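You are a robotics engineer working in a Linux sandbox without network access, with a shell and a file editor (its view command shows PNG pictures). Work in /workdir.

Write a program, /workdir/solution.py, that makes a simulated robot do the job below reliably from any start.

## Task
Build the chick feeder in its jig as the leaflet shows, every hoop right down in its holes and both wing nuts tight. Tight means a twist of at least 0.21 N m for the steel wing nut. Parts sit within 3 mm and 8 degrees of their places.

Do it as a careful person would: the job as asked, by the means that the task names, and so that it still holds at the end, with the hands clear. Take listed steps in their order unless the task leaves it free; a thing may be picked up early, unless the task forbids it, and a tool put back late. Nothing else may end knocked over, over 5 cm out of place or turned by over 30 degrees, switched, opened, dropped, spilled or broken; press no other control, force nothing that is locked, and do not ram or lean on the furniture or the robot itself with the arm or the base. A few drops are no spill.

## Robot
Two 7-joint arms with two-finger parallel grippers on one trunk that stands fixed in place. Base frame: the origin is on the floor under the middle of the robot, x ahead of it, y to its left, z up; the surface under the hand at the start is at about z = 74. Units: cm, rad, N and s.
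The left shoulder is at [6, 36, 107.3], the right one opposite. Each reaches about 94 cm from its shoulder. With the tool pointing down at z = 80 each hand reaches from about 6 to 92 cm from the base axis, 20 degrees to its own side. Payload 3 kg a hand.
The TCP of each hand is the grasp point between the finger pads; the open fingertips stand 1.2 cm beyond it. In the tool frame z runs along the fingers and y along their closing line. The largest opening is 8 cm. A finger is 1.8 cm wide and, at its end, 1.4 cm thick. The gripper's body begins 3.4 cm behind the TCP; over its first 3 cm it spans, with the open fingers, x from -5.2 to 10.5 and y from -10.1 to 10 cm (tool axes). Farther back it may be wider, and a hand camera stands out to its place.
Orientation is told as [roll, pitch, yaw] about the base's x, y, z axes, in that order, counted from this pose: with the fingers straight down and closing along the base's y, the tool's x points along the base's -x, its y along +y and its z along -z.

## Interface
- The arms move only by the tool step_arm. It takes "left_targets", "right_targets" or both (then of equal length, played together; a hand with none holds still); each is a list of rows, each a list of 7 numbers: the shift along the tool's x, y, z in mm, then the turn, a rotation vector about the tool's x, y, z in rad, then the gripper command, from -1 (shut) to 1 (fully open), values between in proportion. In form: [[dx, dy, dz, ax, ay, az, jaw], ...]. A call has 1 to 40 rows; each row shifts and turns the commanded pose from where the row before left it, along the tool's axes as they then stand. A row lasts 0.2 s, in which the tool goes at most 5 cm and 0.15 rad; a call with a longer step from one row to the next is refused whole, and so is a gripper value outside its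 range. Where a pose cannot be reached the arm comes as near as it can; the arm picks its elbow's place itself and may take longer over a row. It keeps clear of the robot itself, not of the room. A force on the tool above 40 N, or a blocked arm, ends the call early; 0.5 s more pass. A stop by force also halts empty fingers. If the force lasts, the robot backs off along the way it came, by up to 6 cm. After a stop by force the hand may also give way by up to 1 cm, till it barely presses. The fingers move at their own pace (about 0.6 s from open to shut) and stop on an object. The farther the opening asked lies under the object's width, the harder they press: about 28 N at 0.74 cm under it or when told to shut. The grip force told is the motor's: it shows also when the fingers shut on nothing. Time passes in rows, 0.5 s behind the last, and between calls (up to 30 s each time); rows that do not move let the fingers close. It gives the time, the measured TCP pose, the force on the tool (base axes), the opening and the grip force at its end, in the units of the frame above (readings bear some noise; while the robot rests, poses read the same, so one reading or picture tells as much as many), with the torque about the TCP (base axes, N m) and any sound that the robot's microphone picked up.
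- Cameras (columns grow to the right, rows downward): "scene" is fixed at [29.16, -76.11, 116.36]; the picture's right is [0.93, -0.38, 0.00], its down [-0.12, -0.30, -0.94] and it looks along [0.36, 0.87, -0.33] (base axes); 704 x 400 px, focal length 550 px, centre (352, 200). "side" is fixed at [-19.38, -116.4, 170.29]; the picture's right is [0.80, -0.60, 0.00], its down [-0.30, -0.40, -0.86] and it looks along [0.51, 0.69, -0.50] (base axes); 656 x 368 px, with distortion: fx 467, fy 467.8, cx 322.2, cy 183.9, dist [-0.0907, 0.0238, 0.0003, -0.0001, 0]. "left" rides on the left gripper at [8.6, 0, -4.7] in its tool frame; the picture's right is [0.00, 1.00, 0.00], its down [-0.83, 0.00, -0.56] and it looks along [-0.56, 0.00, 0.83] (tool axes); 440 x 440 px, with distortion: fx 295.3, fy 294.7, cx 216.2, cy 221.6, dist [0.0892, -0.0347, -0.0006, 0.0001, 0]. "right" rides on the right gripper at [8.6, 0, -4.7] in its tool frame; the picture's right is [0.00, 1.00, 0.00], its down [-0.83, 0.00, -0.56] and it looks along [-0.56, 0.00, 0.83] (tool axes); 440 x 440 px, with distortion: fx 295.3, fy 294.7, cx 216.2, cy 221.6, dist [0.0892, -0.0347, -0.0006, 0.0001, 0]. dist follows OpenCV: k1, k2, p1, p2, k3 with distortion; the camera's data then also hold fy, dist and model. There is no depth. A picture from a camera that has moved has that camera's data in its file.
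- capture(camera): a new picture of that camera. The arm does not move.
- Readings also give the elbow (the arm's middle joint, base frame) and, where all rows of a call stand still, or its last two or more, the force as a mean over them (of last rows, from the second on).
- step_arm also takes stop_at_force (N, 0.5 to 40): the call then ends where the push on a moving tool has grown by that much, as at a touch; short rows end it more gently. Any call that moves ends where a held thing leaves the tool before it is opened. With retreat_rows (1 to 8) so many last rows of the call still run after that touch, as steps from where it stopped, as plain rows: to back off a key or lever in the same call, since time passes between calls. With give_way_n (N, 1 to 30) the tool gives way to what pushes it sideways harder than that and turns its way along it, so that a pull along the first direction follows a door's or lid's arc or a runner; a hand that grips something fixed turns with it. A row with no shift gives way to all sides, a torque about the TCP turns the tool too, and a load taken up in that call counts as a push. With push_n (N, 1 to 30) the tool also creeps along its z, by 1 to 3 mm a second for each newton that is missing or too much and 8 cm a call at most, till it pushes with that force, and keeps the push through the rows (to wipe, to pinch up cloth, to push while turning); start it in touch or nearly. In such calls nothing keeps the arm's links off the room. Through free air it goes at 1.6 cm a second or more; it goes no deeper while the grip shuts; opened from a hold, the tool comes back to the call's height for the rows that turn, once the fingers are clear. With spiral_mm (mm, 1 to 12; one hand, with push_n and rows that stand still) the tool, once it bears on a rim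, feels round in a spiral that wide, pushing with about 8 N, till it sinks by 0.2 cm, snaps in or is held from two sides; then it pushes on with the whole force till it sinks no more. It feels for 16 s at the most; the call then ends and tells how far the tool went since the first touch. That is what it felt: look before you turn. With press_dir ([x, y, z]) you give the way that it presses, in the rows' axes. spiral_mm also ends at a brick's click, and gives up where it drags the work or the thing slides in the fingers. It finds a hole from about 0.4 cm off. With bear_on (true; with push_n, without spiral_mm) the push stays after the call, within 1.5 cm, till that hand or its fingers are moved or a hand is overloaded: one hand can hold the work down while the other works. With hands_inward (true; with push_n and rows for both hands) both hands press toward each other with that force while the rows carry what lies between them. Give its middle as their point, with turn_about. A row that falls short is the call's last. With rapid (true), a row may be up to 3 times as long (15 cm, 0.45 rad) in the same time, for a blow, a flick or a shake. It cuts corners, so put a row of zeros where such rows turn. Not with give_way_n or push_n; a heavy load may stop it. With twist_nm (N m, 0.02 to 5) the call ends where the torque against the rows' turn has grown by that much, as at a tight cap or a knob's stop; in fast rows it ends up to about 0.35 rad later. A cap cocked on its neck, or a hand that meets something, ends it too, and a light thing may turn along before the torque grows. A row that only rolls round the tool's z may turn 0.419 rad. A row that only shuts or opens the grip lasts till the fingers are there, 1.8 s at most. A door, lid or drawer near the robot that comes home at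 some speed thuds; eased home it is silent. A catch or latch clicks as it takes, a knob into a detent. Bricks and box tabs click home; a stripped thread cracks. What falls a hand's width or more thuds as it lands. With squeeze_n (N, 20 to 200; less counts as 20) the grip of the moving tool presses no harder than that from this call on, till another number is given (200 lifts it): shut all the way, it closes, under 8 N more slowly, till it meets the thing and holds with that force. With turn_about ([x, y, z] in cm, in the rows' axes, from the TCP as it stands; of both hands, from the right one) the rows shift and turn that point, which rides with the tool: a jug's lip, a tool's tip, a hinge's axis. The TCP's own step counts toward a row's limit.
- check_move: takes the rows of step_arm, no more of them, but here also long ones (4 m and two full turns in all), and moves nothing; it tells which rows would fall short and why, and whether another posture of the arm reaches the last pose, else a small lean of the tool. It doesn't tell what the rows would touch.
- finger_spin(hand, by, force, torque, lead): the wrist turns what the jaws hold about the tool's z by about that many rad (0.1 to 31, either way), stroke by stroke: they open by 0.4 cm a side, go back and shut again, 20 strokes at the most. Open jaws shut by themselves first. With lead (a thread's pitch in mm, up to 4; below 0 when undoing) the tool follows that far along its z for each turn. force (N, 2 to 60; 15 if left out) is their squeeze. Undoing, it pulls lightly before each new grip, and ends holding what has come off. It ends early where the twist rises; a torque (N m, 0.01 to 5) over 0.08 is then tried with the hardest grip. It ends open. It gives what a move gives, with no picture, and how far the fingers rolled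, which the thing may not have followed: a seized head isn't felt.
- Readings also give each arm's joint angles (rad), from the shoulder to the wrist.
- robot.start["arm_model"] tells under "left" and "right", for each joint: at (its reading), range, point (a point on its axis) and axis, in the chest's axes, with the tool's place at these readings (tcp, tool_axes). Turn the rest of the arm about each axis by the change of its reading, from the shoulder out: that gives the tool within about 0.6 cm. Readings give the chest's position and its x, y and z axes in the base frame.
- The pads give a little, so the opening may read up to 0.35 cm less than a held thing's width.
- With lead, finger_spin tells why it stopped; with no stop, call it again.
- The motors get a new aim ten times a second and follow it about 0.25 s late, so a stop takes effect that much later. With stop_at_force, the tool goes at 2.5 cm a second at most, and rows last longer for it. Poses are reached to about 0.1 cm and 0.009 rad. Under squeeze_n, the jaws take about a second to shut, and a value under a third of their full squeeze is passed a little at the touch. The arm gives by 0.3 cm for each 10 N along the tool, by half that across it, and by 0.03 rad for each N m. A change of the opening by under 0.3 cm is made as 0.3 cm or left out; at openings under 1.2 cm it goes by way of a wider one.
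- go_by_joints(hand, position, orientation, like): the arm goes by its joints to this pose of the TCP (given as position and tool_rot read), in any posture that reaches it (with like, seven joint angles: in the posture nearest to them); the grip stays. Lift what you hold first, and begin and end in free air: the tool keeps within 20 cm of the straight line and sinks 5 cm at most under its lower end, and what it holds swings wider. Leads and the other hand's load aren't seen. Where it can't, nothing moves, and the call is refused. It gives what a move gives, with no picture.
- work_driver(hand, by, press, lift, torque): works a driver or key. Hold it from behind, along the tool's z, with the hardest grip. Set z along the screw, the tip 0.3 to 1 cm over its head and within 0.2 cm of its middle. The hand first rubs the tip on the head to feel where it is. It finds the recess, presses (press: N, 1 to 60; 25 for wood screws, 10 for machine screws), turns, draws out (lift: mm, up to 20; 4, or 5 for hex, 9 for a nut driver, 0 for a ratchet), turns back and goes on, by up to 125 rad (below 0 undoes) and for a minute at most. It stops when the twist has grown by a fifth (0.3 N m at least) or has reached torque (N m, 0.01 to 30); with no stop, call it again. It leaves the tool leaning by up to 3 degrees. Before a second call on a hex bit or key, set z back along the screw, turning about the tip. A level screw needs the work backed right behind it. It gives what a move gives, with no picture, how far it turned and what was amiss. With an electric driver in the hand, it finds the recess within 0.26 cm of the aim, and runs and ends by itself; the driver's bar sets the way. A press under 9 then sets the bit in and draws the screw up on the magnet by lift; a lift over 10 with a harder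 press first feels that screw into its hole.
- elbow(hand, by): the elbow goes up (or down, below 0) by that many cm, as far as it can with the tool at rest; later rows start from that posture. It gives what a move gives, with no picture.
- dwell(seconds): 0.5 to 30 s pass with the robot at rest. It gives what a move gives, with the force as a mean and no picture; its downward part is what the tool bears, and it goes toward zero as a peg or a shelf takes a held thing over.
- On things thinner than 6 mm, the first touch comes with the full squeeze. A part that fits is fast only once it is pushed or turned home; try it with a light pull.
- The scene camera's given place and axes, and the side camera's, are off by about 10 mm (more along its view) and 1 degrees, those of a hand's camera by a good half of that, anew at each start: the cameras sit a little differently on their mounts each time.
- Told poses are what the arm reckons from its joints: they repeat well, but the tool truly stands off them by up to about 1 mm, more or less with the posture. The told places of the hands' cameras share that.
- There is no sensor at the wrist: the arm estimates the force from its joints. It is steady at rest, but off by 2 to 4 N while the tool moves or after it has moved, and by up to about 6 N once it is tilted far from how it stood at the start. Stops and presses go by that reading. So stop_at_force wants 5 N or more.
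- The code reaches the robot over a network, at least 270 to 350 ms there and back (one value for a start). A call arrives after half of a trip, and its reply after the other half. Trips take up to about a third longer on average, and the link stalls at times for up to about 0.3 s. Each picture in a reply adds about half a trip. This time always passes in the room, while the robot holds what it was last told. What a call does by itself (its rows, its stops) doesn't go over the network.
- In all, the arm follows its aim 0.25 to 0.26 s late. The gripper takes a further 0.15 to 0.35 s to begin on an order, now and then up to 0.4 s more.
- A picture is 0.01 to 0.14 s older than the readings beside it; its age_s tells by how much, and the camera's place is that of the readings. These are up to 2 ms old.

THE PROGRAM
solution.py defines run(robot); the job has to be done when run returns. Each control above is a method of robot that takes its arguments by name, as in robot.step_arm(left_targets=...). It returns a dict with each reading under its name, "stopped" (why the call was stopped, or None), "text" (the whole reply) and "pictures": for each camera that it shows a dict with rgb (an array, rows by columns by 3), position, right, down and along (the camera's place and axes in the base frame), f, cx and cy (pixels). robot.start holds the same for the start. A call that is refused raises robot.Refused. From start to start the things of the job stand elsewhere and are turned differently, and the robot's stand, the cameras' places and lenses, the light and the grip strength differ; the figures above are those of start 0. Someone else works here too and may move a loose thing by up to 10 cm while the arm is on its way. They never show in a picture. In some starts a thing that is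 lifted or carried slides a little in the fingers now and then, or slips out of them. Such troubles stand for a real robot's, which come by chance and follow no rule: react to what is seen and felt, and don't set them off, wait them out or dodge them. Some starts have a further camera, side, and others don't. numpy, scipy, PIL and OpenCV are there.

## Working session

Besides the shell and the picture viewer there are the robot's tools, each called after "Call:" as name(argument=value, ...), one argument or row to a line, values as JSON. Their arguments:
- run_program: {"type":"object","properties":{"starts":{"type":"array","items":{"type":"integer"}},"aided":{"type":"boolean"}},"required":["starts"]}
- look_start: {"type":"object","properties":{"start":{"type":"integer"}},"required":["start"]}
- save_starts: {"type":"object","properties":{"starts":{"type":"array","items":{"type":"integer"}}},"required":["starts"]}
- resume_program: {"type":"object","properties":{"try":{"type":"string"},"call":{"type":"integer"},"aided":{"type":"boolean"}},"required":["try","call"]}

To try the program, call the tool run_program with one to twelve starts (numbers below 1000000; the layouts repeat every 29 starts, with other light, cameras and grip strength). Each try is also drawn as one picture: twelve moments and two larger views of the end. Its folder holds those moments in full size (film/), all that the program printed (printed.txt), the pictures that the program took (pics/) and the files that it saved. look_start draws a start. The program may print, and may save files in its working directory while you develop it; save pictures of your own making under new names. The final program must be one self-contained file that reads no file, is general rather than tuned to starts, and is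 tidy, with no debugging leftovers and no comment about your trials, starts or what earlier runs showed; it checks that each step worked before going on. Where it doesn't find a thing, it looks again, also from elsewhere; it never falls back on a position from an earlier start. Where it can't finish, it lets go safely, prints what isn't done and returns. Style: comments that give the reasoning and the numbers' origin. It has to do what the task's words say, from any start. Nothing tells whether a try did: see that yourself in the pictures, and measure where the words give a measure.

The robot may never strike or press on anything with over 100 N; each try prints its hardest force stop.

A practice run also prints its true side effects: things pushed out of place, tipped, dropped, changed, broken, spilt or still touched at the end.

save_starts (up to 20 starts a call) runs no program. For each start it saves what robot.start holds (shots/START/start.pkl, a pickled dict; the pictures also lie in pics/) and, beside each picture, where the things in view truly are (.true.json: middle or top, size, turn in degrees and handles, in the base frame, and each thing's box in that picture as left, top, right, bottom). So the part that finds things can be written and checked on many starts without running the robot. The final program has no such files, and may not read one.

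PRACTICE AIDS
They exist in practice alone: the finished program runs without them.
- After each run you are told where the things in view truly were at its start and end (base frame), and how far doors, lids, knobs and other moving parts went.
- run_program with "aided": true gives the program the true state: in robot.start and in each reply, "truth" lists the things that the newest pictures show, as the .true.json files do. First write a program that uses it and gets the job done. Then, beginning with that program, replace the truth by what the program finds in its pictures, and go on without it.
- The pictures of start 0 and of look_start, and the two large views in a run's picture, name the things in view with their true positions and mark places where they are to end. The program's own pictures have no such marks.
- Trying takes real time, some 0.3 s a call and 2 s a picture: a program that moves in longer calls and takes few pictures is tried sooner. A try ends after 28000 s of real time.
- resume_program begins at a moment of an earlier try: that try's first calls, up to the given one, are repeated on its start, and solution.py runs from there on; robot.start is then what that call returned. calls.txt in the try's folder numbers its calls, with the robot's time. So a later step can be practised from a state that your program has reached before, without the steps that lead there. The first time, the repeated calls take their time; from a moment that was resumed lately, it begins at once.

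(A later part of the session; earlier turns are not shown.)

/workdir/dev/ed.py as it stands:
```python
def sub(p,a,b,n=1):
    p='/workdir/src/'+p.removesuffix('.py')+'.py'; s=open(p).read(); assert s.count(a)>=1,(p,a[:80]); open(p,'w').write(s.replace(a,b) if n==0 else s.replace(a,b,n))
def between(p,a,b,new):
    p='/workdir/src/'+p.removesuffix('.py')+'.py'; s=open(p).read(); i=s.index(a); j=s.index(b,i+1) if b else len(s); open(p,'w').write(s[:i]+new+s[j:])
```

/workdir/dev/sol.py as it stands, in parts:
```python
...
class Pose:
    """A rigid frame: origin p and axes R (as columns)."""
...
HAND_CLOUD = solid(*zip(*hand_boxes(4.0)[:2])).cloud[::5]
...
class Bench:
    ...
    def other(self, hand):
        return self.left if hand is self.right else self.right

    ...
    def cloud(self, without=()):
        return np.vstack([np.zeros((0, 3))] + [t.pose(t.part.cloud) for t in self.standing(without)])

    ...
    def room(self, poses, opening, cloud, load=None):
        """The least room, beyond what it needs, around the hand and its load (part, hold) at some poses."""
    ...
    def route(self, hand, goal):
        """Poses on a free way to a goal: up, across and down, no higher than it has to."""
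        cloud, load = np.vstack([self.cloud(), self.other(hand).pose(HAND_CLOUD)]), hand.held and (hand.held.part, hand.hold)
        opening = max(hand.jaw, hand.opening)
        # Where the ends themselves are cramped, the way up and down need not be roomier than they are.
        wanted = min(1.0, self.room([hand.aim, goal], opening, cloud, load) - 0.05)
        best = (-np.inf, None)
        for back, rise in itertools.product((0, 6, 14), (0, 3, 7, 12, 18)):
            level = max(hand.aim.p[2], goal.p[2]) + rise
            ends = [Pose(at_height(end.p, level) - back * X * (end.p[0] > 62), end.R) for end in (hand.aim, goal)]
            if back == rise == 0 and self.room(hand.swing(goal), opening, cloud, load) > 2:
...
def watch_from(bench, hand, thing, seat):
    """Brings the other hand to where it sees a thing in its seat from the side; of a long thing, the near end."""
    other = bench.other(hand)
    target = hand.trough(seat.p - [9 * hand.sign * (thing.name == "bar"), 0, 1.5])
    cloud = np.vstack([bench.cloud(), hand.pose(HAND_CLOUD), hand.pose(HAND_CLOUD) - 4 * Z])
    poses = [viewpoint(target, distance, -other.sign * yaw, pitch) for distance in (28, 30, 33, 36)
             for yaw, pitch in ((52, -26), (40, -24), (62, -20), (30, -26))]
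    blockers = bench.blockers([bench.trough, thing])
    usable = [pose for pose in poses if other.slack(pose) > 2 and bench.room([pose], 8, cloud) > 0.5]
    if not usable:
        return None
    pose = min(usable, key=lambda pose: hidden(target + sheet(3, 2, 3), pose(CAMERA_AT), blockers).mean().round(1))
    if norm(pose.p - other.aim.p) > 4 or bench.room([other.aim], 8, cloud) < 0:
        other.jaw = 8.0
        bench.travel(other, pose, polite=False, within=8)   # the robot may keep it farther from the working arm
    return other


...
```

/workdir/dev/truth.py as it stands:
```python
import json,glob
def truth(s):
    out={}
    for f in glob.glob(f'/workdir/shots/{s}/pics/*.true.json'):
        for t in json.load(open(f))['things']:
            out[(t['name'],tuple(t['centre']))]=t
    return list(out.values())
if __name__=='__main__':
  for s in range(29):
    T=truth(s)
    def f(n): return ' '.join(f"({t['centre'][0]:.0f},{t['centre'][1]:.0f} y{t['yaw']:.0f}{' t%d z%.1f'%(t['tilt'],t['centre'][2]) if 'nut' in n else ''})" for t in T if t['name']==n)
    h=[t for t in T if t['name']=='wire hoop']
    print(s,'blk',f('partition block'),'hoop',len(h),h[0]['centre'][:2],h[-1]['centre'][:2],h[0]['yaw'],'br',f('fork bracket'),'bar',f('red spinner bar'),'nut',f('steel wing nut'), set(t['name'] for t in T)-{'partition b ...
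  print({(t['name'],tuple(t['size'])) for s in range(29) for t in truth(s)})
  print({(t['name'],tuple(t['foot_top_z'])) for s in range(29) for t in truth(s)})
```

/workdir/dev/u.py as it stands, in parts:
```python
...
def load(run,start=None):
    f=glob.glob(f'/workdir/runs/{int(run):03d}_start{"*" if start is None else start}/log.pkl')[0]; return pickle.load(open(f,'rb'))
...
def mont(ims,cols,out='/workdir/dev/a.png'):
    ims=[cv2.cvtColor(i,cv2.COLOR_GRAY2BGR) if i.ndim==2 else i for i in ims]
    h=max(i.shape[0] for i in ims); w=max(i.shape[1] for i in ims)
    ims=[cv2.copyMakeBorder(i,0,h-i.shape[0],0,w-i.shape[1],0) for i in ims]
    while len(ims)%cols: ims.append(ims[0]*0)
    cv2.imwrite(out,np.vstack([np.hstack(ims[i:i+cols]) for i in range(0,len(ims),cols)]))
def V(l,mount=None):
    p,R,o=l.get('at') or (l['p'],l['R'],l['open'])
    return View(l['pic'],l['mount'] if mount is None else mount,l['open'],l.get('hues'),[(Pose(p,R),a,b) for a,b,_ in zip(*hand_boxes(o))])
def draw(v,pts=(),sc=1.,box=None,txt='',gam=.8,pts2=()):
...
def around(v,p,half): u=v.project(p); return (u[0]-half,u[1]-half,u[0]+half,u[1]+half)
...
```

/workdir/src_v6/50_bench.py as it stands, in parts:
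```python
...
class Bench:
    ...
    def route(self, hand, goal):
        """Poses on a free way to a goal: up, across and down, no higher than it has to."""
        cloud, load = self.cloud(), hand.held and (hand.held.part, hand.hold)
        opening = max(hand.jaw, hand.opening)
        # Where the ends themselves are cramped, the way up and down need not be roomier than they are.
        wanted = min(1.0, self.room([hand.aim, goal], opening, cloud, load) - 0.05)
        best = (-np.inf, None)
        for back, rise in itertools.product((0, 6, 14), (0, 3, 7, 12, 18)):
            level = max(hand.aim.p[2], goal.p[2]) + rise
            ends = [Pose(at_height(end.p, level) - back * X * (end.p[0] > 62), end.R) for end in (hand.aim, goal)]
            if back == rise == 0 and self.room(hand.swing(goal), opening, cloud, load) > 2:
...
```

```bash
cd /workdir/dev; python3 - <<'E'
from ed import *
sub('50_bench','cloud, load = np.vstack([self.cloud(), self.other(hand).pose(HAND_CLOUD)]), hand.held','cloud, load = self.cloud(), hand.held')
sub('60_handle','''for distance in (28, 30, 33, 36)
             for yaw, pitch in ((52, -26), (40, -24), (62, -20), (30, -26))]''','''for distance in (28, 30, 33)
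             for yaw, pitch in ((52, -26), (40, -24), (62, -20))]''')
sub('60_handle','bench.room([pose], 8, cloud) > 0.5]','bench.room([pose], 8, cloud) > 0.2]')
sub('60_handle','bench.room([other.aim], 8, cloud) < 0:','bench.room([other.aim], 8, cloud) < -0.5:')
E
cd ..; dev/build.sh e20; cat src/55_search.py src/57_lost.py; sed -n 1,40p runs/039_start156/notes.txt | cut -c1-150
```

```text
# ------------------------------------------------------ searching for things

CELL = 0.4                               # of the search grid
WORK_AREA = (30, 96), (-60, 52)          # what the arms reach of the bench


def sheet(half_x, half_y, z, step=1.0):
    return patch(Pose([0, 0, z]), half_x, half_y, step).reshape(-1, 3)


def fence(half_x, half_y, z, step=1.0):
    """Points along a rectangle's sides."""
    corners = np.array([[-1, -1, 1], [1, -1, 1], [1, 1, 1], [-1, 1, 1], [-1, -1, 1]]) * [half_x, half_y, z]
    return np.vstack([edge(a, b, spacing=step).points for a, b in zip(corners, corners[1:])])


def up_the_leaflet(xs, heights):
    return np.array([[x, z * np.tan(np.radians(LEAFLET_LEAN)), z] for x in xs for z in heights])


# For each kind: its material, points that should show it, points that should not, and the yaws to try.
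LOOKS = {
    "leaflet": ("paper", up_the_leaflet(np.linspace(-20.3, 20.3, 15), (0.8, 3)),
                np.vstack([up_the_leaflet(np.linspace(-20, 20, 15), [-0.8]),
                           up_the_leaflet((-22.5, -21.8, 21.8, 22.5), (0, 0.8, 3))]), np.arange(-130, -49, 2)),
    "rack": ("pine", sheet(12.6, 4.2, 1.8, 1.4), fence(13.8, 5.6, 1.8), np.arange(0, 180, 3)),
    "block": ("pine", sheet(3.3, 3.3, 2, 1.1), fence(4.9, 4.4, 2), np.arange(0, 180, 6)),
    "bar": ("red", sheet(11.6, 0.4, 1.2, 0.4)[::2], fence(13, 1.9, 1.2), np.arange(0, 180, 2)),
    "bracket": ("steel", np.vstack([sheet(2.4, 1.6, 0.2, 0.8) - 1.2 * X,
                                    [[UPRIGHT, y, z] for y in (-1.4, -0.5, 0.5, 1.4) for z in (2, 5, 8, 10.5)]]),
                np.vstack([[[2.5, y, 0.2] for y in np.linspace(-2, 2, 7)],
                           [[x, y, 0.2] for x in np.linspace(-2, 2, 6) for y in (-2.6, 2.6)],
                           [[UPRIGHT, y, z] for y in (-2.7, 2.7) for z in (5, 8, 10.5)]]), np.arange(0, 360, 6)),
    "nut": ("steel", sheet(0.8, 0.4, 1, 0.4), fence(2.2, 1.8, 1, 0.8), np.arange(0, 180, 30)),
}


def covered(view, things, grow=3):
    """A mask of the pixels in which known things or the fingers show."""
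    mask = np.zeros(view.bright.shape, np.uint8)
    for thing in things:
        solids = thing.part.boxes if thing.part.opaque else [(thing.part.cloud.min(0), thing.part.cloud.max(0))]
        for low, high in solids:
            points = thing.pose(np.vstack([cuboid(low, high, 1.5).points, box_corners(np.array([low]), np.array([high]))[0]]))
            seen = view.cam.inv()(points)
            points = points[np.abs(seen[:, :2]).max(1) < 1.3 * seen[:, 2]]   # as far out as the lens's model holds
            if len(points) > 2:
                cv2.fillConvexPoly(mask, cv2.convexHull(np.round(view.project(points)).astype(np.int32)), 1)
    mask = cv2.dilate(mask, np.ones((2 * grow + 1,) * 2))
    return (mask > 0) | ~view.shows(np.indices(mask.shape)[::-1].transpose(1, 2, 0), 1)


def candidates(views, kind, known, height, area=WORK_AREA, count=4):
    """The best few (score, flat pose) at which the pictures' colours look like a thing of some kind."""
    material, inside, outside, yaws = LOOKS[kind]
    rim = int(np.abs(np.vstack([inside, outside])[:, :2]).max() * 1.1 / CELL) + 4
    xs, ys = (np.arange(low - rim * CELL, high + rim * CELL, CELL) for low, high in area)
    seen = [(~covered(view, known)).astype(np.float32) for view in views]
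    images = [np.dstack([view.material(material) * clear, clear]) for view, clear in zip(views, seen)]
    maps = {}
    for z in set(np.r_[inside[:, 2], outside[:, 2]]):
        grid = np.stack(np.meshgrid(xs, ys, [height + z], indexing="ij"), -1)[:, :, 0]
        total = sum(view.sample(image, grid) for view, image in zip(views, images))
        # What no picture shows counts as rather not of that material.
        maps[z] = (total[..., 0] - 0.4 * np.maximum(1 - total[..., 1], 0)) / np.maximum(total[..., 1], 1)
    best = np.full((len(xs) - 2 * rim, len(ys) - 2 * rim), -np.inf, np.float32)
    best_yaw = np.zeros_like(best)
    for yaw in yaws:
        score = np.zeros_like(best)
        for points, weight in ((inside, 0.5 / len(inside)), (outside, -0.5 / len(outside))):
            cells = np.round(points @ turn(Z, yaw).T / CELL).astype(int) + rim
            for (i, j, _), z in zip(cells, points[:, 2]):
                score += weight * maps[z][i:i + len(best), j:j + best.shape[1]]
        best_yaw[score > best] = yaw
        best = np.maximum(best, score)
    found = []
    for _ in range(count):
        i, j = np.unravel_index(best.argmax(), best.shape)
        found.append((float(best[i, j]), flat([xs[i + rim], ys[j + rim], height], best_yaw[i, j])))
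        best[max(i - 5, 0):i + 6, max(j - 5, 0):j + 6] = -np.inf
    return found


def best_fit(views, outline, guesses, solids, blockers):
    """Of several rough poses (score, pose), the one that fits colours and edges best: (merit, pose)."""
    fits = []
    for score, guess in guesses:
        pose, share = fit_outline(views, outline, sliding(guess), np.array([0.5, 0.5, 4]), (7, 4, 2),
                                  lambda pose: solids(pose) + blockers)
        fits.append((min(score, 0.8) + share - 1 if score > 0.2 else -1, pose))
    return max(fits, key=lambda fit: fit[0])


def identify(bench, views, kind, area=WORK_AREA):
    """Adds to the bench the thing of some kind that shows best beside the known ones; returns it or None."""
    known, blockers = bench.standing(), bench.blockers()
    part, guesses = PARTS[kind], candidates(views, kind, known, bench.height, area, 8 if kind == "nut" else 3)
    outline = part.outline
    if kind == "nut":
        # Too small for more than its place from afar.  Grey patches on the bench's far edge are less likely.
        score, pose = max(guesses, key=lambda guess: guess[0] - 0.3 * (norm(guess[1].p[:2]) > 88))
        return bench.add(kind, NUT_SPOT, pose) if score > 0.35 else None
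    if kind == "leaflet":
        guesses = [(score, pose @ Pose([0, 0, 0], turn(X, -LEAFLET_LEAN))) for score, pose in guesses]
    elif kind == "bar":
        guesses = [(score, pose.shifted(BAR_HALF * Z)) for score, pose in guesses]
    elif kind == "block":                # nearly square, so its colours leave a quarter turn open
        guesses += [(score, pose.turned(Z, 90, pose.p)) for score, pose in guesses]
    elif kind == "bracket":              # its upright may mirror the wood, so the colours leave open at which end it is
        guesses += [(score, pose.turned(Z, 180, pose(-1.22 * X))) for score, pose in guesses]
    merit, pose = best_fit(views, outline, guesses, part.solids, blockers)
    if merit < -0.1:
        return None
    thing = bench.add(kind, part, pose)
    if kind in STOCK:
        take_stock(bench, views, thing)
    return thing


def take_stock(bench, views, holder):
    """Adds the hoops that stand in a rack, or the partitions in a block."""
    kind, places = STOCK[holder.name]
    part = PARTS[kind]
    for place in places:
        blockers = bench.blockers()
        for lean in (0, 12, -12) if kind == "hoop" else [0]:
            pose, share = fit_outline(views, part.outline, sliding(leaning(holder.pose @ place, lean)), np.array([0.1, 0.1, 0.5]),
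                                      (4, 2), lambda pose: part.solids(pose) + blockers)
            if share > (0.6 if lean else 0.45):
                bench.add(kind, part, leaning(pose, 0)).holder = holder
                break


def overview(bench, hand, spots, distance=38):
    """Pictures of the bench around some spots (x, y, pitch), from high above all that stands on it."""
    views = []
    for x, y, pitch in spots:
        hand.jaw = 8.0
        bench.travel(hand, hand.within_reach(viewpoint(np.array([x, y, bench.height]), distance, 0, pitch)))
        views.append(hand.look())
    return views


def close_looks(bench, hand, thing, target, count=2, nearest=15.0):
    """Pictures of a spot on a thing, from as near as there is room and from sides well apart."""
    cloud, blockers, options = bench.cloud(), bench.blockers([thing]), []
    for distance, yaw, pitch in itertools.product(nearest + np.array([0, 4, 8, 13]), range(-120, 121, 30), (-10, 5, 20, 35)):
        pose = viewpoint(target, distance, yaw, pitch)
        eye = pose(CAMERA_AT)
        if hand.slack(pose) > 1.5 and pose.p[2] > target[2] + 3:
            options.append((distance + abs(yaw) / 30 + abs(pitch - 5) / 10, pose, (eye - target) / distance))
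    around = target + [[0, 0, 0.5], [1.2, 0, 0], [-1.2, 0, 0], [0, 1.2, 0], [0, -1.2, 0]]
    around = around[[all(box_gaps(pose.inv()([point]), low[None], high[None])[0] > 0.4 for pose, low, high in blockers)
                     for point in around]]
    views, taken = [], []
    for _, pose, way in sorted(options, key=lambda option: option[0]):
        if (all(way @ other < np.cos(np.radians(32)) for other in taken) and not hidden(around, pose(CAMERA_AT), blockers).any()
                and bench.room([pose], 8, cloud) > 0.8):
            hand.jaw = 8.0
            bench.travel(hand, pose)
            views.append(hand.look())
            taken.append(way)
            if len(views) == count:
                break
    return views


def match_shape(views, pieces, material, rests, centre, reach, known, step=0.06):
    """Slides the silhouette of some convex pieces over close pictures, for each of some poses that they may rest in.

    Returns (share, pose), the best first; the share of the silhouette that shows the material runs from -1 to 1.
    """
    middle = np.vstack(pieces).mean(0)
    size = 1.5 * norm(np.vstack(pieces) - middle).max()
    level = Pose(at_height(centre, np.mean([rest(middle)[2] for rest in rests])))
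    grid, n = patch(level, reach + size, reach + size, step), int(size / step)
    maps = [view.sample(np.where(covered(view, known, 1), -0.1, view.material(material)).astype(np.float32), grid)
            for view in views]
    found = []
    for rest in rests:
        pose, total, area = rest.shifted(at_height(centre - rest(middle), 0)), 0, 0
        for view, seen in zip(views, maps):
            mask = np.zeros((2 * n + 1, 2 * n + 1), np.uint8)
            for piece in pieces:
                way = pose(piece) - view.cam.p
                cast = view.cam.p + way * ((level.p[2] - view.cam.p[2]) / way[:, 2:]) - level.p
                cv2.fillConvexPoly(mask, cv2.convexHull(np.int32(16 * (cast[:, 1::-1] / step + n))), 1, shift=4)
            total, area = total + cv2.matchTemplate(seen, mask.astype(np.float32), cv2.TM_CCORR), area + int(mask.sum())
        i, j = np.unravel_index(total.argmax(), total.shape)
        found.append((total[i, j], total[i, j] / area, pose.shifted(grid[i + n, j + n] - level.p)))
    return [match[1:] for match in sorted(found, key=lambda match: -match[0])]


def survey(bench, wanted):
    """Looks over the whole bench for things of some kinds; a second time, nearer, for any still missing."""
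    missing, views = list(wanted), []
    for distance, spots in ((38, ((48, 8, 22), (48, 33, 22), (74, 30, 26), (74, 6, 28), (76, 4, 4))),
                            (30, ((42, 2, 22), (42, 24, 22), (50, 46, 22), (66, 46, 22), (62, 26, 34),
                                  (80, 36, 22), (80, 18, 22), (78, 2, 26)))):
        for hand in bench.hands:
            views += overview(bench, hand, [(x, y * hand.sign, pitch) for x, y, pitch in spots], distance)
        # Large things first: what they hide is then left out of the search for the small ones.
        missing = [kind for kind in missing if identify(bench, views, kind) is None]
        if not missing:
            break
    return missing


def find_again(bench, thing):
    """Forgets where a thing was and looks for it: near there, else everywhere."""
    thing = thing.holder or thing
    bench.things = [t for t in bench.things if thing not in (t, t.holder)]
    x, y = thing.pose.p[:2]
    hand = bench.left if y > 0 else bench.right
    views = overview(bench, hand, [(min(x, 78), y - 7, 26), (min(x, 78), y + 7, 10)], 34)
    if not identify(bench, views, thing.name, ((x - 14, x + 14), (y - 14, y + 14))) and survey(bench, [thing.name]):
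        raise Trouble(f"the {thing.name} is not to be found")


# ------------------------------------------------ finding a thing that has fallen

def without_known(bench, thing, view):
    """A copy of a picture in which the edges of all other known things are wiped out."""
    blockers, others = bench.blockers([thing]), bench.standing([thing])
    wiped = covered(view, [t for t in others if t.name == "leaflet"], 1).astype(np.uint8)
    for other in others:
        edges = Outline(other.part.outline, *(cuboid(low, high, 0.12) for _, low, high in other.part.solids(other.pose)))
        for pixel in edge_profiles(view, edges.placed(other.pose), 1, blockers)[1]:
            cv2.circle(wiped, tuple(np.round(pixel).astype(int)), 3, 1, -1)
    view = copy.copy(view)
    view.gradients = [g * (1 - wiped[..., None]) for g in view.gradients]
    return view


def straight_edges(view):
    """The unit rays [segment, end] to the ends of the straight edges in a picture."""
    found = []
    for image in (90 * view.bright, 150 * view.hue[..., 0]):
        lines = cv2.createLineSegmentDetector().detect(np.clip(image - np.median(image) + 128, 0, 255).astype(np.uint8))[0]
        found += [] if lines is None else list(lines.reshape(-1, 2, 2))
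    ends = np.reshape([line for line in found if norm(line[1] - line[0]) > 14 and view.shows(line.mean(0))], (-1, 2, 2))
    return view.rays(ends)


def edges_in_space(views, longest):
    """Pairs of ends of the straight edges that two pictures have in common."""
    found = []
    for (one, rays), (other, others) in itertools.combinations([(view.cam.p, straight_edges(view)) for view in views], 2):
        # Each edge spans a plane with its camera, and the other camera's rays are cut with that.
        normals, crossing = (unit(np.cross(r[:, 0], r[:, 1])) for r in (rays, others))
        i, j = np.nonzero(np.abs(normals @ crossing.T) < np.cos(np.radians(8)))
        cut = lambda eye, r, at, n: eye + r * ((n @ (at - eye))[:, None] / (r * n[:, None]).sum(2))[..., None]
        ends = np.concatenate([cut(one, rays[i], other, crossing[j]), cut(other, others[j], one, normals[i])], 1)
        along = (ends * unit(ends[:, 1] - ends[:, 0])[:, None]).sum(2)
        shared = np.minimum(along[:, 1], along[:, 2:].max(1)) - np.maximum(along[:, 0], along[:, 2:].min(1))
        length = np.ptp(along, axis=1)
        good = np.flatnonzero((shared > 0.4 * length) & (length > 0.3 * longest) & (length < longest + 1))
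        found.append(np.stack([ends[good, along[good].argmin(1)], ends[good, along[good].argmax(1)]], 1))
    return np.vstack(found)


def edge_score(views, points, along, faces=None):
    """How well each of many outlines [outline, point] lies on the pictures' edges, within about two pixels."""
    total = 0
    for view in views:
        pixels = view.project(points)
        way = view.project(points + 0.02 * along) - pixels
        direction = np.round(np.arctan2(way[..., 1], way[..., 0]) / np.pi * DIRECTIONS).astype(int) % DIRECTIONS
        shown = view.shows(pixels)
        u, v = np.moveaxis(np.round(pixels).astype(int) * shown[..., None], -1, 0)
        facing = np.ones_like(shown) if faces is None else (faces * (view.cam.p - points)[..., None, :]).sum(-1).max(-1) >= 0
        total = total + (view.edge_nearness[direction, v, u] * (shown & facing)).sum(-1) / facing.sum(-1)
    return total / len(views)


def best_placed(views, outline, axes, places, count, apart):
    """Of many poses, given by axes and places, those few that fit best and differ from one another."""
    rows = outline.rows[np.linspace(0, len(outline.rows) - 1, 70).astype(int), :12].reshape(-1, 4, 3)
    scores = []
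    for first in range(0, len(axes), 4000):
        placed = np.einsum("nij,mkj->nmki", axes[first:first + 4000], rows, optimize=True)
        scores.append(edge_score(views, placed[:, :, 0] + places[first:first + 4000, None], placed[:, :, 1], placed[:, :, 2:]))
    scores, best = np.concatenate(scores), []
    for i in np.argsort(-scores)[:60 * count]:
        pose = Pose(places[i], axes[i])
        if len(best) < count and all(cKDTree(other(outline.points)).query(pose(rows[:, 0]))[0].mean() > apart for other in best):
            best.append(pose)
    note(f"placed {len(axes)} {np.sort(scores)[-1]:.2f}")
    return best


def along_edges(segments, spine):
    """Axes and places of all the poses in which a part's straight edge (two ends) covers one of some segments."""
    frame = lambda way: Rotation.align_vectors([way], [X])[0].as_matrix()
    rolls, length = np.array([turn(X, roll) for roll in range(0, 360, 8)]), norm(spine[1] - spine[0])
    axes, places = [np.zeros((0, 3, 3))], [np.zeros((0, 3))]
    for start, end in [*segments, *segments[:, ::-1]]:
        spare, way = length - norm(end - start), unit(end - start)
        for back in np.arange(min(spare, 0), max(spare, 0) + 0.2, 0.4) if spare > -1 else ():
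            axes.append(frame(way) @ rolls @ frame(spine[1] - spine[0]).T)
            places.append(start - back * way - axes[-1] @ spine[0])
    return np.vstack(axes), np.vstack(places)


# For each kind, straight edges of which at least one shows however it lies; those that its symmetry repeats are left out.
SPINES = {"partition": [[[-2.7, 0, 0], [2.7, 0, 0]], [[2.7, 0, 0], [2.7, 0, -PARTITION_HEIGHT]]],
          "bracket": [[[UPRIGHT, y, 0], end] for y in (-2, 2) for end in ([UPRIGHT, y, 11], [1.83, y, 0])],
          "bar": [[[-12, BAR_HALF, BAR_HALF], [12, BAR_HALF, BAR_HALF]]]}


def fit_freely(bench, thing, views, guess):
    """(merit, pose) for a thing that may lie any way near a guess."""
    part, blockers = thing.part, bench.blockers([thing])
    boxes, middle = (lambda pose: part.solids(pose) + blockers), Pose(part.cloud.mean(0))
    pose, _ = fit_outline(views, part.outline, lambda v: (guess @ middle).nudged(v) @ middle.inv(),
                          np.array([0.4, 0.4, 0.4, 0.1, 0.1, 0.1]), (6, 4, 3, 2, 1.5), boxes)
    share, count = support(views, part.outline.placed(pose), boxes(pose))
    return share * min(count / (0.25 * len(views) * len(part.outline.points)), 1), pose


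def seek(bench, thing, views, near, reach):
    """The best (merit, pose) for a thing with straight edges that lies anyhow within some cm of a place."""
    spines, views = np.array(SPINES[thing.name], float), [without_known(bench, thing, view) for view in views]
    segments = edges_in_space(views, norm(spines[:, 1] - spines[:, 0]).max())
    heights = segments[..., 2] - bench.height
    segments = segments[(heights.min(1) > -0.4) & (heights.max(1) < 22) & (norm((segments.mean(1) - near)[:, :2]) < reach)]
    ways, chosen = segments[:, 1] - segments[:, 0], []
    merit = edge_score(views, np.linspace(segments[:, 0], segments[:, 1], 16, axis=1), unit(ways)[:, None]) * norm(ways) ** 0.5
    for segment in segments[np.argsort(-merit)]:
        if len(chosen) < 60 and all(min(norm(segment - other).max(), norm(segment[::-1] - other).max()) > 0.5 for other in chosen):
            chosen.append(segment)
    axes, places = map(np.vstack, zip(*(along_edges(np.reshape(chosen, (-1, 2, 3)), spine) for spine in spines)))
    above = (axes[:, 2] @ thing.part.cloud[::7].T).min(1) + places[:, 2] > bench.height - 0.6
    fits = [fit_freely(bench, thing, views, guess) for guess in best_placed(views, thing.part.outline, axes[above], places[above], 16, 0.4)]
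    note(f"seek {len(segments)} {[round(fit[0], 2) for fit in fits]}")
    return max(fits, key=lambda fit: fit[0], default=(0, None))
 100 #26 study [0.59, 0.61, 1.03, 0.93, 0.87, 1.01, 1.01, 0.88, 0.77, 0.7]
 100 #26   right [ 72.1 -14.5  74.6] [-0.  1.  0.]
 100 #26 plan nut move right 960 to [ 41. -15.  75.] -135 pitch 0 yaw 212 -> -0
 124 #28 refit nut 0.82 114 moved [-0.05  0.04  0.  ] 0.4
 128 #29 refit nut 0.85 90 moved [-0.    0.   -0.02] 0.7
 132 #29 STOP stopped in row 12 (right hand): the force on the tool changed by as much as was asked; the commanded pose now  [ 72.15 -14.69  75.26] F[
 132 #29 ground -0.03 [-0.7 -0.7  0.9]
 134 #29 grip 2.7
 144 #29 STOP stopped in row 30 (right hand): the held thing left the tool; the commanded pose is now the measured one [ 40.72 -13.96  84.82] F[-0.2  
 144 #29 MISHAP the nut slipped out of the jaws
 157 #33 study [0.55, 0.41, 0.33, 0.3, 0.32, 0.38, 0.33, 0.3, 0.39, 0.33]
 157 #33   right [ 32.3 -24.2  75. ] [0. 0. 1.]
 157 #33 MISHAP the nut is not where it seemed to be
 178 #37 study [0.37, 0.34, 0.31, 0.29, 0.29, 0.3, 0.31, 0.38, 0.35, 0.31]
 178 #37   left [ 15.6 -13.7  74.7] [-0.35  0.94  0.  ]
 178 #37 MISHAP the nut is not where it seemed to be
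 206 #40 STUCK left out of reach at [ 19.54 -21.59  82.6 ] for [ 16.668 -23.657  85.136] [ 0.609  0.663  0.757  2.065 -1.054  0.698 -1.428] orce: 0.1
right_joint angles: [-0.279, -0.602, 0.101, 2.731, 0.072, 1.016, -0.232]
right_elbow: [-4.51, -32.11, 137.99]
left joints allow a turn about the tool's z of: [2.269, -0.524]
chest position: [-0.01, -0.01, 107.31]
chest axes: [[1.0, 0.0, 0.0001], [0.0, 1.0, 0.0001], [-0.0001, -0.0001, 1.0]]
```

```bash
cd /workdir; cat src/70_nuts.py src/90_run.py
```

```text
# ------------------------------------------------------------- the wing nuts

BETWEEN_TIPS = WING_LEVEL * Z


def resting(R):
    """A nut with some axes that rests on the level z = 0, with the middle of its wing tips over the origin."""
    points = (NUT.outline.points - BETWEEN_TIPS) @ R.T
    return Pose(-R @ BETWEEN_TIPS - points[:, 2].min() * Z, R)


# It stands, lies with its wings level, lies rolled onto either wing, or lies on both wings with its base up.
STANDING, LYING, *ASKEW = [resting(turn(X, tilt) @ turn(Z, spin)) for tilt, spin in ((0, 0), (90, 0), (90, 19), (90, -19), (117, 0))]
# To stand it up, a hand takes it by its wing tips and pitches over by more than 55 degrees; from within
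# 36 degrees of upright it falls onto its base.  Pairs of pitches for taking and for letting go:
# A rolled nut has one tip on the bench, which only the whole lower edge of a pad catches.
TURN_UP = {"level": [(-8, 56), (0, 60), (6, 64)], "rolled": [(0, 58), (0, 62)], "base up": [(-25, 60)]}
# A nut may lie so near the jig that the fingers only fit if they take it with part of their width.
ANY_WAY = list(itertools.product(range(0, 360, 15), (-24, -17, -9, 0, 8, 16, 26, 38), (0, -0.4, 0.4, -0.65, 0.65)))


def off_the_bench(rest, ways):
    """How to take a resting nut in some ways (yaw, pitch, aside): midway between the points that the pads will meet."""
    points, upright, found = rest(NUT.outline.points), rest.R[2, 2] > 0.7, []
    for yaw, pitch, aside in ways:
        along = points @ heading(yaw + 90)
        ends = [np.average(points, axis=0, weights=np.exp(k * along / 0.08)) for k in (-1, 1)]
        askew = abs((ends[1] - ends[0]) @ heading(yaw))
        middle = (ends[0] + ends[1]) / 2 + aside * heading(yaw)
        height = pad_height(pitch) + 0.3 * upright
        found.append(grip_at(at_height(middle, height), yaw, pitch, 2 * askew + 10 * aside ** 2, rest))
    return Handling(found, 4.2, (1.0 if ways is ANY_WAY else 2.5, 3.3), grounded=not upright)


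def fit_nut(bench, nut, views, level):
    """The best (merit, pose) for a nut that stands or lies on a level, near where it is thought to be."""
    others, blockers, fits = bench.standing([nut]), bench.blockers([nut]), []
    # The sides of an upright nut mirror the wood; only what faces up looks like steel.
    tops = [piece[piece[:, 2] > low] for piece, low in zip(NUT_PIECES, (0.9, 1.6, 1.6))]
    for rest in [STANDING, LYING] + ASKEW:
        pieces, yaws = (tops, range(0, 180, 15)) if rest is STANDING else (NUT_PIECES, range(0, 360, 15))
        for share, guess in match_shape(views, pieces, "steel", [flat(level * Z, yaw) @ rest for yaw in yaws], nut.middle, 3.0, others)[:2]:
            place = lambda v: sliding(guess)(v).nudged([0, 0, 0, 0, 0, np.radians(v[3])]).shifted(v[4] * Z)
            spin = 6 if abs(rest.R[2, 2]) < 0.1 else 0.01
            pose, edges = fit_outline(views, NUT.outline, place, np.array([0.1, 0.1, 6, spin, 0.05]), (5, 3, 2, 1.5),
                                      lambda pose: NUT.solids(pose) + blockers)
            fits.append((edges + 0.2 * share, pose))
    note(f"study {[round(float(f[0]), 2) for f in fits]}")
    return max(fits, key=lambda fit: fit[0])


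def study_nut(bench, nut):
    """Finds out from close by where a nut is, and returns how it rests."""
    hand = max(bench.hands, key=lambda hand: min(hand.slack(Pose(nut.middle + 8 * Z, down())), 8) - norm(hand.aim.p - nut.middle) / 8)
    views, level = close_looks(bench, hand, nut, at_height(nut.middle, bench.height + 0.7)), hand.trough.p[2] - RIM
    merit, pose = fit_nut(bench, nut, views, level) if views else (0, None)
    note(f"  {hand.side} {pose and np.round(pose(Z), 1)} {pose and np.round(pose.R[2], 2)}")
    if merit < 0.78:                     # nuts reach 0.9 and more, other things 0.7 at the most
        if nut.part is NUT_SPOT:
            bench.add("blemish", NUT_SPOT, nut.pose)   # so that the next search passes over it
        raise Mishap(nut, "is not where it seemed to be")
    rest = resting(turn(Z, -pose.yaw) @ pose.R)
    nut.part, nut.pose = NUT, flat(at_height(pose(BETWEEN_TIPS), level), pose.yaw) @ rest
    return rest


def raised(release, handling):
    """A pose for letting go over the level z = 0, raised as far as the hand needs to clear that."""
    low, high, needed = hand_boxes(handling.opening)
    corners = (release @ handling.grips[0][1].inv())(box_corners(low, high))
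    return release.shifted(max((needed - corners[..., 2].min(1)).max(), 0) * Z)


def stand_up(bench, nut, hand):
    """Moves and turns a nut until it stands upright where a hand can take it.  Returns False if it is hemmed in."""
    to_stud = STANDING, HANDLING["nut"], [hand]
    to_turn = LYING, off_the_bench(LYING, [(90, -25, 0)]), bench.hands
    for _ in range(8):
        rest, choices = study_nut(bench, nut), []
        upright = rest.R[2, 2] > 0.7
        if upright and ease(bench, nut.pose, HANDLING["nut"], [hand], beside_feeder(bench, nut)) < 2.5:
            return True
        if not upright:
            spots = free_spots(bench, nut, *to_stud, otherwise=6)
            for take, leave in TURN_UP["base up" if rest.R[2, 2] < -0.2 else "rolled" if abs(rest.R[2, 0]) > 0.12 else "level"]:
                handling = off_the_bench(rest, [(90, take, 0)])
                release = raised(resting(turn(X, take - leave) @ rest.R), handling)
                targets = [(cost + (leave - 56) / 3, spot @ release) for cost, spot in spots]
                choices.append((plan(bench, [nut], handling, targets), handling))
        choices = [choice for choice in choices if choice[0] and choice[0][0] < 15]
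        if not choices:
            # It is only moved for now, to where there is room for the next step.
            handling = off_the_bench(rest, ANY_WAY)
            targets = [(cost, spot @ rest) for cost, spot in free_spots(bench, nut, *(to_stud if upright else to_turn))]
            choices = [(plan(bench, [nut], handling, targets), handling)]
            if choices[0][0] is None:
                if make_room(bench, nut):
                    continue
                return False
        (_, mover, _, hold, target), handling = min(choices, key=lambda choice: choice[0][0])
        note(f"plan nut move {mover.side} {len(handling.grips)} to {np.round(target.p)} {target.yaw:.0f} pitch {angle_between((nut.pose @ hold.inv()).R, down(mover.split(nut.pose @ hold.inv())[0])):.0f} yaw {mover.split(nut.pose @ hold.inv())[0]:.0f} -> {mover.split(target @ hold.inv())[0]:.0f}")
        pick(bench, mover, nut, hold, handling)
        set_down(bench, mover, target, handling.opening)
    return False


def stand_nuts_up(bench):
    """Done before all else, as the hoops would bar the way to a nut that lies beside the jig."""
    for hand in bench.hands:
        persist(bench, lambda: stand_up(bench, loose(bench, "nut", lambda nut: nut.part is NUT_SPOT)[0], hand))


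class Spanner:
    """A hand at a stud.  It leans away from the bracket, which lets it swing 45 degrees to either side."""

    SWING, OPENING = 45, 3.9
    TIGHT = 0.21                         # N m, as asked
    TRAVEL, TURNS = 0.58, 6              # from the thread's start down to the bracket; M6 has a pitch of 1 mm

    def __init__(self, bench, hand, nut):
        self.bench, self.hand, self.nut = bench, hand, nut
        self.start = nut.seat.p          # where the nut met the thread
        self.swing, self.turned, self.sunk = 0.0, 0.0, 0.0

    @property
    def yaw(self):
        return self.hand.trough.yaw + (180 if self.start[0] > 0 else 0)

    def tool(self, swing, rise=0.0):
        # The pads span the wing tips and the top of the body; 2.5 mm inward, their lowest corner clears the jig.
        R = down(self.yaw + swing, NUT_PITCH)
        pad = self.hand.trough(self.start) + (1.5 - 0.75 * self.sunk + rise) * Z + 0.25 * heading(self.yaw + swing)
        return Pose(pad - R @ PAD, R)

    def turn_to(self, swing, step=8.0, **options):
        swings = np.linspace(self.swing, swing, int(np.ceil(abs(swing - self.swing) / step)) + 1)[1:]
        stopped = self.hand.follow([self.tool(s) for s in swings], **options)
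        self.swing = wrap(self.hand.split(self.hand.pose)[0] - self.yaw) if stopped else swing
        return stopped

    def look(self):
        """A picture from above the nut."""
        bench, hand, lifted = self.bench, self.hand, self.tool(self.swing, 2.5)
        hand.jaw = self.OPENING
        if norm(hand.aim.p - lifted.p) < 3:
            hand.follow(hand.line(lifted, 1.0) + hand.swing(self.tool(0, 5), lifted))
        else:
            bench.travel(hand, self.tool(0, 5))
        self.swing = 0.0
        return look_at_work(bench, hand, None)[0]

    def wings(self):
        """The swing at which the pads are parallel to the nut's wings."""
        bench, hand, nut, view = self.bench, self.hand, self.nut, self.look()
        blockers = bench.blockers([nut])
        boxes, fits = (lambda pose: NUT.solids(pose) + blockers), []
        guesses = [hand.trough @ flat(self.start - self.sunk * Z, yaw) for yaw in range(0, 180, 10)]
        for guess in sorted(guesses, key=lambda pose: -support([view], NUT.outline.placed(pose), boxes(pose), 3)[0])[:4]:
            fits.append(fit_outline([view], NUT.outline, lambda v: sliding(guess)(v).shifted(v[3] * Z),
                                    np.array([0.08, 0.08, 5, 0.08]), (5, 3, 2, 1.5), boxes))
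        pose, share = max(fits, key=lambda fit: fit[1])
        note(f"wings {[round(f[1], 2) for f in fits]} {np.round(hand.trough.inv()(pose.p) - self.start, 2)} {pose.yaw:.0f} {[(t['centre'], t['yaw'], t['tilt']) for t in truths(hand, 'nut') if norm(t['centre'] - nut.pose.p) < 3]}")
        return wrap(pose.yaw - self.yaw - 40, 180) + 40

    def shut(self):
        """False if the jaws have missed the nut: its body is 1.4 cm across, the stud 0.6."""
        self.hand.grip(0)
        missed = self.hand.opening < 1.0
        if missed:
            note(f"missed {self.hand.opening}")
            self.hand.grip(self.OPENING)
        return not missed

    def come_down(self, swing):
        self.hand.follow(self.hand.swing(self.tool(swing, 2.5)))
        self.hand.settle(self.tool(swing))
        self.swing = swing

    def spin_down(self, turns):
        """Quarter turns, on the wing tips and on the body by turns, until the nut has made so many in all."""
        misses = 0
        for _ in range(4 * self.TURNS):
            # The nut runs a degree or two ahead in each stroke, and 15 degrees off its tips slip from the pads:
            # so the hand looks at it again after each turn.  It was put on with its wings at 90 degrees.
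            wings = self.wings()
            self.turned += wrap(90 - self.turned - wings, 180)
            self.come_down(min(wrap(wings - 5, 90) + 5, self.SWING))
            for stroke in range(4):
                if stroke:
                    self.turn_to(self.SWING - 1)
                start, left = self.swing, 360 * turns - self.turned
                misses = 0 if self.shut() else misses + 1
                if misses:
                    break
                self.sunk = self.TRAVEL * min((self.turned + 90) / (360 * self.TURNS), 1)
                stiff = left < 5 or self.turn_to(max(-self.SWING, start - left), twist_nm=0.45)
                note(f"stroke {self.turned:.0f} {start:.0f}->{self.swing:.0f} w {self.hand.opening} M {self.hand.moment[2]:.2f} F {self.hand.force}")
                self.hand.grip(self.OPENING)
                self.turned += start - self.swing
                if stiff or self.turned > 360 * turns - 5:
                    return
            if misses == 3:
                self.look()
                self.nut.seat = None
                raise Mishap(self.nut, "is not on its stud")

    def tighten(self):
        """Short strokes, in which the pads' edges drive the wings, until the nut has more than once withstood the twist asked."""
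        hand, excess = self.hand, 0.0
        for _ in range(50):
            # The edges meet the wings 33 degrees past parallel; 15 degrees on, a fast nut has pried the jaws open.
            self.come_down(float(np.clip(self.wings() - 20, 28 - self.SWING, self.SWING)))
            if not self.shut():
                continue
            note(f"tighten {self.swing:.0f} w {hand.opening}")
            self.turn_to(self.swing - 28, 3, twist_nm=0.9)
            loaded = hand.moment[2]
            note(f"    loaded {self.swing:.0f} w {hand.opening} F {hand.force}")
            hand.grip(self.OPENING)
            # The told moment is off by up to 0.2 N m after a move, but the same before and after letting go.
            # What noise is left, 0.1 N m, is outweighed by adding up how far the strokes went past the mark.
            excess += max(loaded - hand.moment[2] - self.TIGHT, 0)
            note(f"    twist {loaded - hand.moment[2]:.2f}")
            if excess > 0.8:
                self.sunk = self.TRAVEL
                self.nut.seat = flat(self.start - self.TRAVEL * Z, self.wings() + self.yaw - hand.trough.yaw)
                return
        raise Trouble("the nut does not get tight")


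def screw_on(bench, hand, seats):
    """Puts a nut on the stud on a hand's side and tightens it."""
    handling = HANDLING["nut"]
    nut = min(loose(bench, "nut"), key=lambda nut: (nut.pose.R[2, 2] < 0.7, ease(bench, nut.pose, handling, [hand], bench.cloud())))
    choice = stand_up(bench, nut, hand) and plan_seating(bench, [nut], seats, [hand])
    if not choice:
        raise Mishap(nut, "is out of the hand's reach")
    pick(bench, hand, nut, choice[2], handling)
    insert(bench, hand, choice[3], handling)
    mark(bench, "screw")
    spanner = Spanner(bench, hand, nut)
    spanner.spin_down(spanner.TURNS - 0.5)
    mark(bench, "tighten")
    # The strokes jog the trough, and the bracket creeps round its stud: it is set square while it still turns freely.
    bracket = min((t for t in bench.things if t.name == "bracket"), key=lambda t: norm(t.pose.p - nut.pose.p))
    make_sure(bench, hand, bracket, lambda: [spanner.look()])
    spanner.spin_down(spanner.TURNS)
    spanner.tighten()
    pose, _ = as_built(bench, hand, bracket, [spanner.look()])
    bracket.seat = flat(bracket.seat.p, pose.yaw - hand.trough.yaw)

# ------------------------------------------------------------------- the job

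def prepare(bench):
    """Calibrates both cameras and finds every part."""
    trough = None
    for hand in bench.hands:
        hand.move(Pose(at_height(hand.aim.p, max(hand.aim.p[2], BENCH + 26)), hand.aim.R))
    for hand in (bench.right, bench.left):
        other = bench.other(hand)
        other.follow(other.swing(bench.parking(other)))
        calibrate(hand, trough or find_trough(hand))
        trough = hand.trough
    bench.height = (bench.left.trough.p[2] + bench.right.trough.p[2]) / 2 - RIM
    bench.trough = bench.add("trough", TROUGH, trough)
    bench.trough.seat = Pose([0, 0, 0])
    survey(bench, ["leaflet", "rack", "block", "bar", "bracket", "bracket", "nut", "nut"])


PARTITION_SEATS = [either_way(flat([x, 0, FLOOR + PARTITION_HEIGHT], 90)) for x in (GUIDE, -GUIDE)]
HOOP_SEATS = [either_way(flat([x, 0, HOOP_DROP - HANDLING["hoop"].entry], 90)) for x in HOLES[::-2, 0]]
BRACKET_SEATS = [[flat([STUD, 0, END_PLATE], 0)], [flat([-STUD, 0, END_PLATE], 180)]]
NUT_SEATS = [either_way(flat([x, 0, STUD_TOP - HANDLING["nut"].entry], 90)) for x in (STUD, -STUD)]


def hoop_leans(bench):
    """Pairs of a hoop and how far its top stands from its place, along the trough."""
    leans = []
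    for hand in bench.hands:
        views = close_looks(bench, hand, bench.trough, hand.trough([5.6 * hand.sign, 0, 2]), 2, 19)
        for view in views:
            follow_trough(bench, hand, view, bench.blockers([bench.trough]))
        for hoop in bench.things:
            if hoop.name == "hoop" and hoop.seat is not None and hoop.seat.p[0] * hand.sign > 0:
                pose, _ = as_built(bench, hand, hoop, views)
                leans.append((hoop, hand.trough.inv()(pose.p)[0] - hoop.seat.p[0]))
    return leans


def tip_hoop(bench, hoop, lean):
    """Lays the fingertips on a leaning hoop and draws it just past upright, where the holes' other wall holds it.

    Shutting the jaws on it would jog the trough and fell the others.
    """
    # Its top stands 6.5 mm off when it has fallen over, and at most 1 mm on the far side once it is upright.
    start = 0.65 * np.sign(lean)
    touch = hoop.seat.p + [start - 0.3 * np.sign(hoop.seat.p[0]), 0, 0.15 + FINGERTIP]
    cloud = bench.cloud([hoop])
    hand, tool = min(((hand, hand.trough @ Pose(touch, down(yaw))) for hand in bench.hands for yaw in (0, 180)),
                     key=lambda way: effort(bench, *way, 0, cloud[cloud[:, 2] > hoop.top + 0.5]) + norm(way[0].aim.p - way[1].p) / 20)
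    hand.jaw = 0.0
    drag(bench, hand, tool, hand.trough.R[:, 0] * (-0.22 * np.sign(lean) - start), 0.16)


def set_hoops_right(bench):
    """The work on the nuts jogs the trough, and the hoops fall over as far as their holes let them: 7.7 degrees."""
    for _ in range(6):
        crooked = [(hoop, lean) for hoop, lean in hoop_leans(bench) if abs(lean) > 0.45]
        if not crooked:
            return
        for hoop, lean in crooked:
            tip_hoop(bench, hoop, lean)
    print("some hoops still lean in their holes")


def lay_bar(bench):
    """Lays the bar in the forks as they now stand.  It bars the way to the hoops, so they are seen to first."""
    set_hoops_right(bench)
    one, other = (t.seat([UPRIGHT, 0, SLOT_BOTTOM + PIN_RADIUS]) for t in bench.things if t.name == "bracket")
    build_in(bench, "bar", either_way(flat((one + other) / 2, bearing(one - other))))


def stand_clear(bench):
    """Puts down whatever a hand still holds, and takes both hands away from the work."""
    for hand in bench.hands:
        try:
            if hand.held:
                put_aside(bench, hand)
            bench.park(hand)
        except (Trouble, Mishap, bench.robot.Refused) as trouble:
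            print(f"the {hand.side} hand stays where it is: {trouble}")


def run(robot):
    bench = Bench(robot)
    steps = [("finding the parts", prepare, ()), ("standing the wing nuts up", stand_nuts_up, ())]
    for kind, places in (("partition", PARTITION_SEATS), ("hoop", HOOP_SEATS), ("bracket", BRACKET_SEATS)):
        steps += [(f"{kind} {i + 1}", build_in, (kind, seats)) for i, seats in enumerate(places)]
    steps += [(f"{hand.side} wing nut", screw_on, (hand, seats)) for hand, seats in zip(bench.hands, NUT_SEATS)]
    steps += [("spinner bar", lay_bar, ())]
    try:
        while steps:
            _, step, arguments = steps[0]
            persist(bench, lambda: step(bench, *arguments))
            del steps[0]
        print("the chick feeder is built")
    except (Trouble, robot.Refused) as trouble:
        print(f"{trouble}.  Not done: {', '.join(name for name, _, _ in steps)}")
    stand_clear(bench)
```

```bash
cd /workdir/dev; cat > t13.py <<'E'
from u import *
L=load(39,156)
P=Pose([32.3,-24.2,74])
ims=[]
for i in (30,31,32,33):
    v=V(L[i]); print(L[i]['tag'],L[i]['p'],v.cam.p)
    ims.append(draw(v,(),1,None,str(i)))
for i in (32,33):
    v=V(L[i]); ims.append(draw(v,(),3.6,around(v,P.p+[0,0,1],60)))
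mont(ims,3)
E
python3 t13.py
```

```text
overview [ 42.13 -21.89  99.62] [ 36.839 -21.863 107.337]
overview [35.12 -7.85 98.83] [ 27.875  -7.795 104.815]
close_looks [ 35.04 -24.5   81.84] [ 28.987 -24.423  88.971]
close_looks [ 35.69 -30.34  88.04] [ 40.034 -38.     91.13 ]
```

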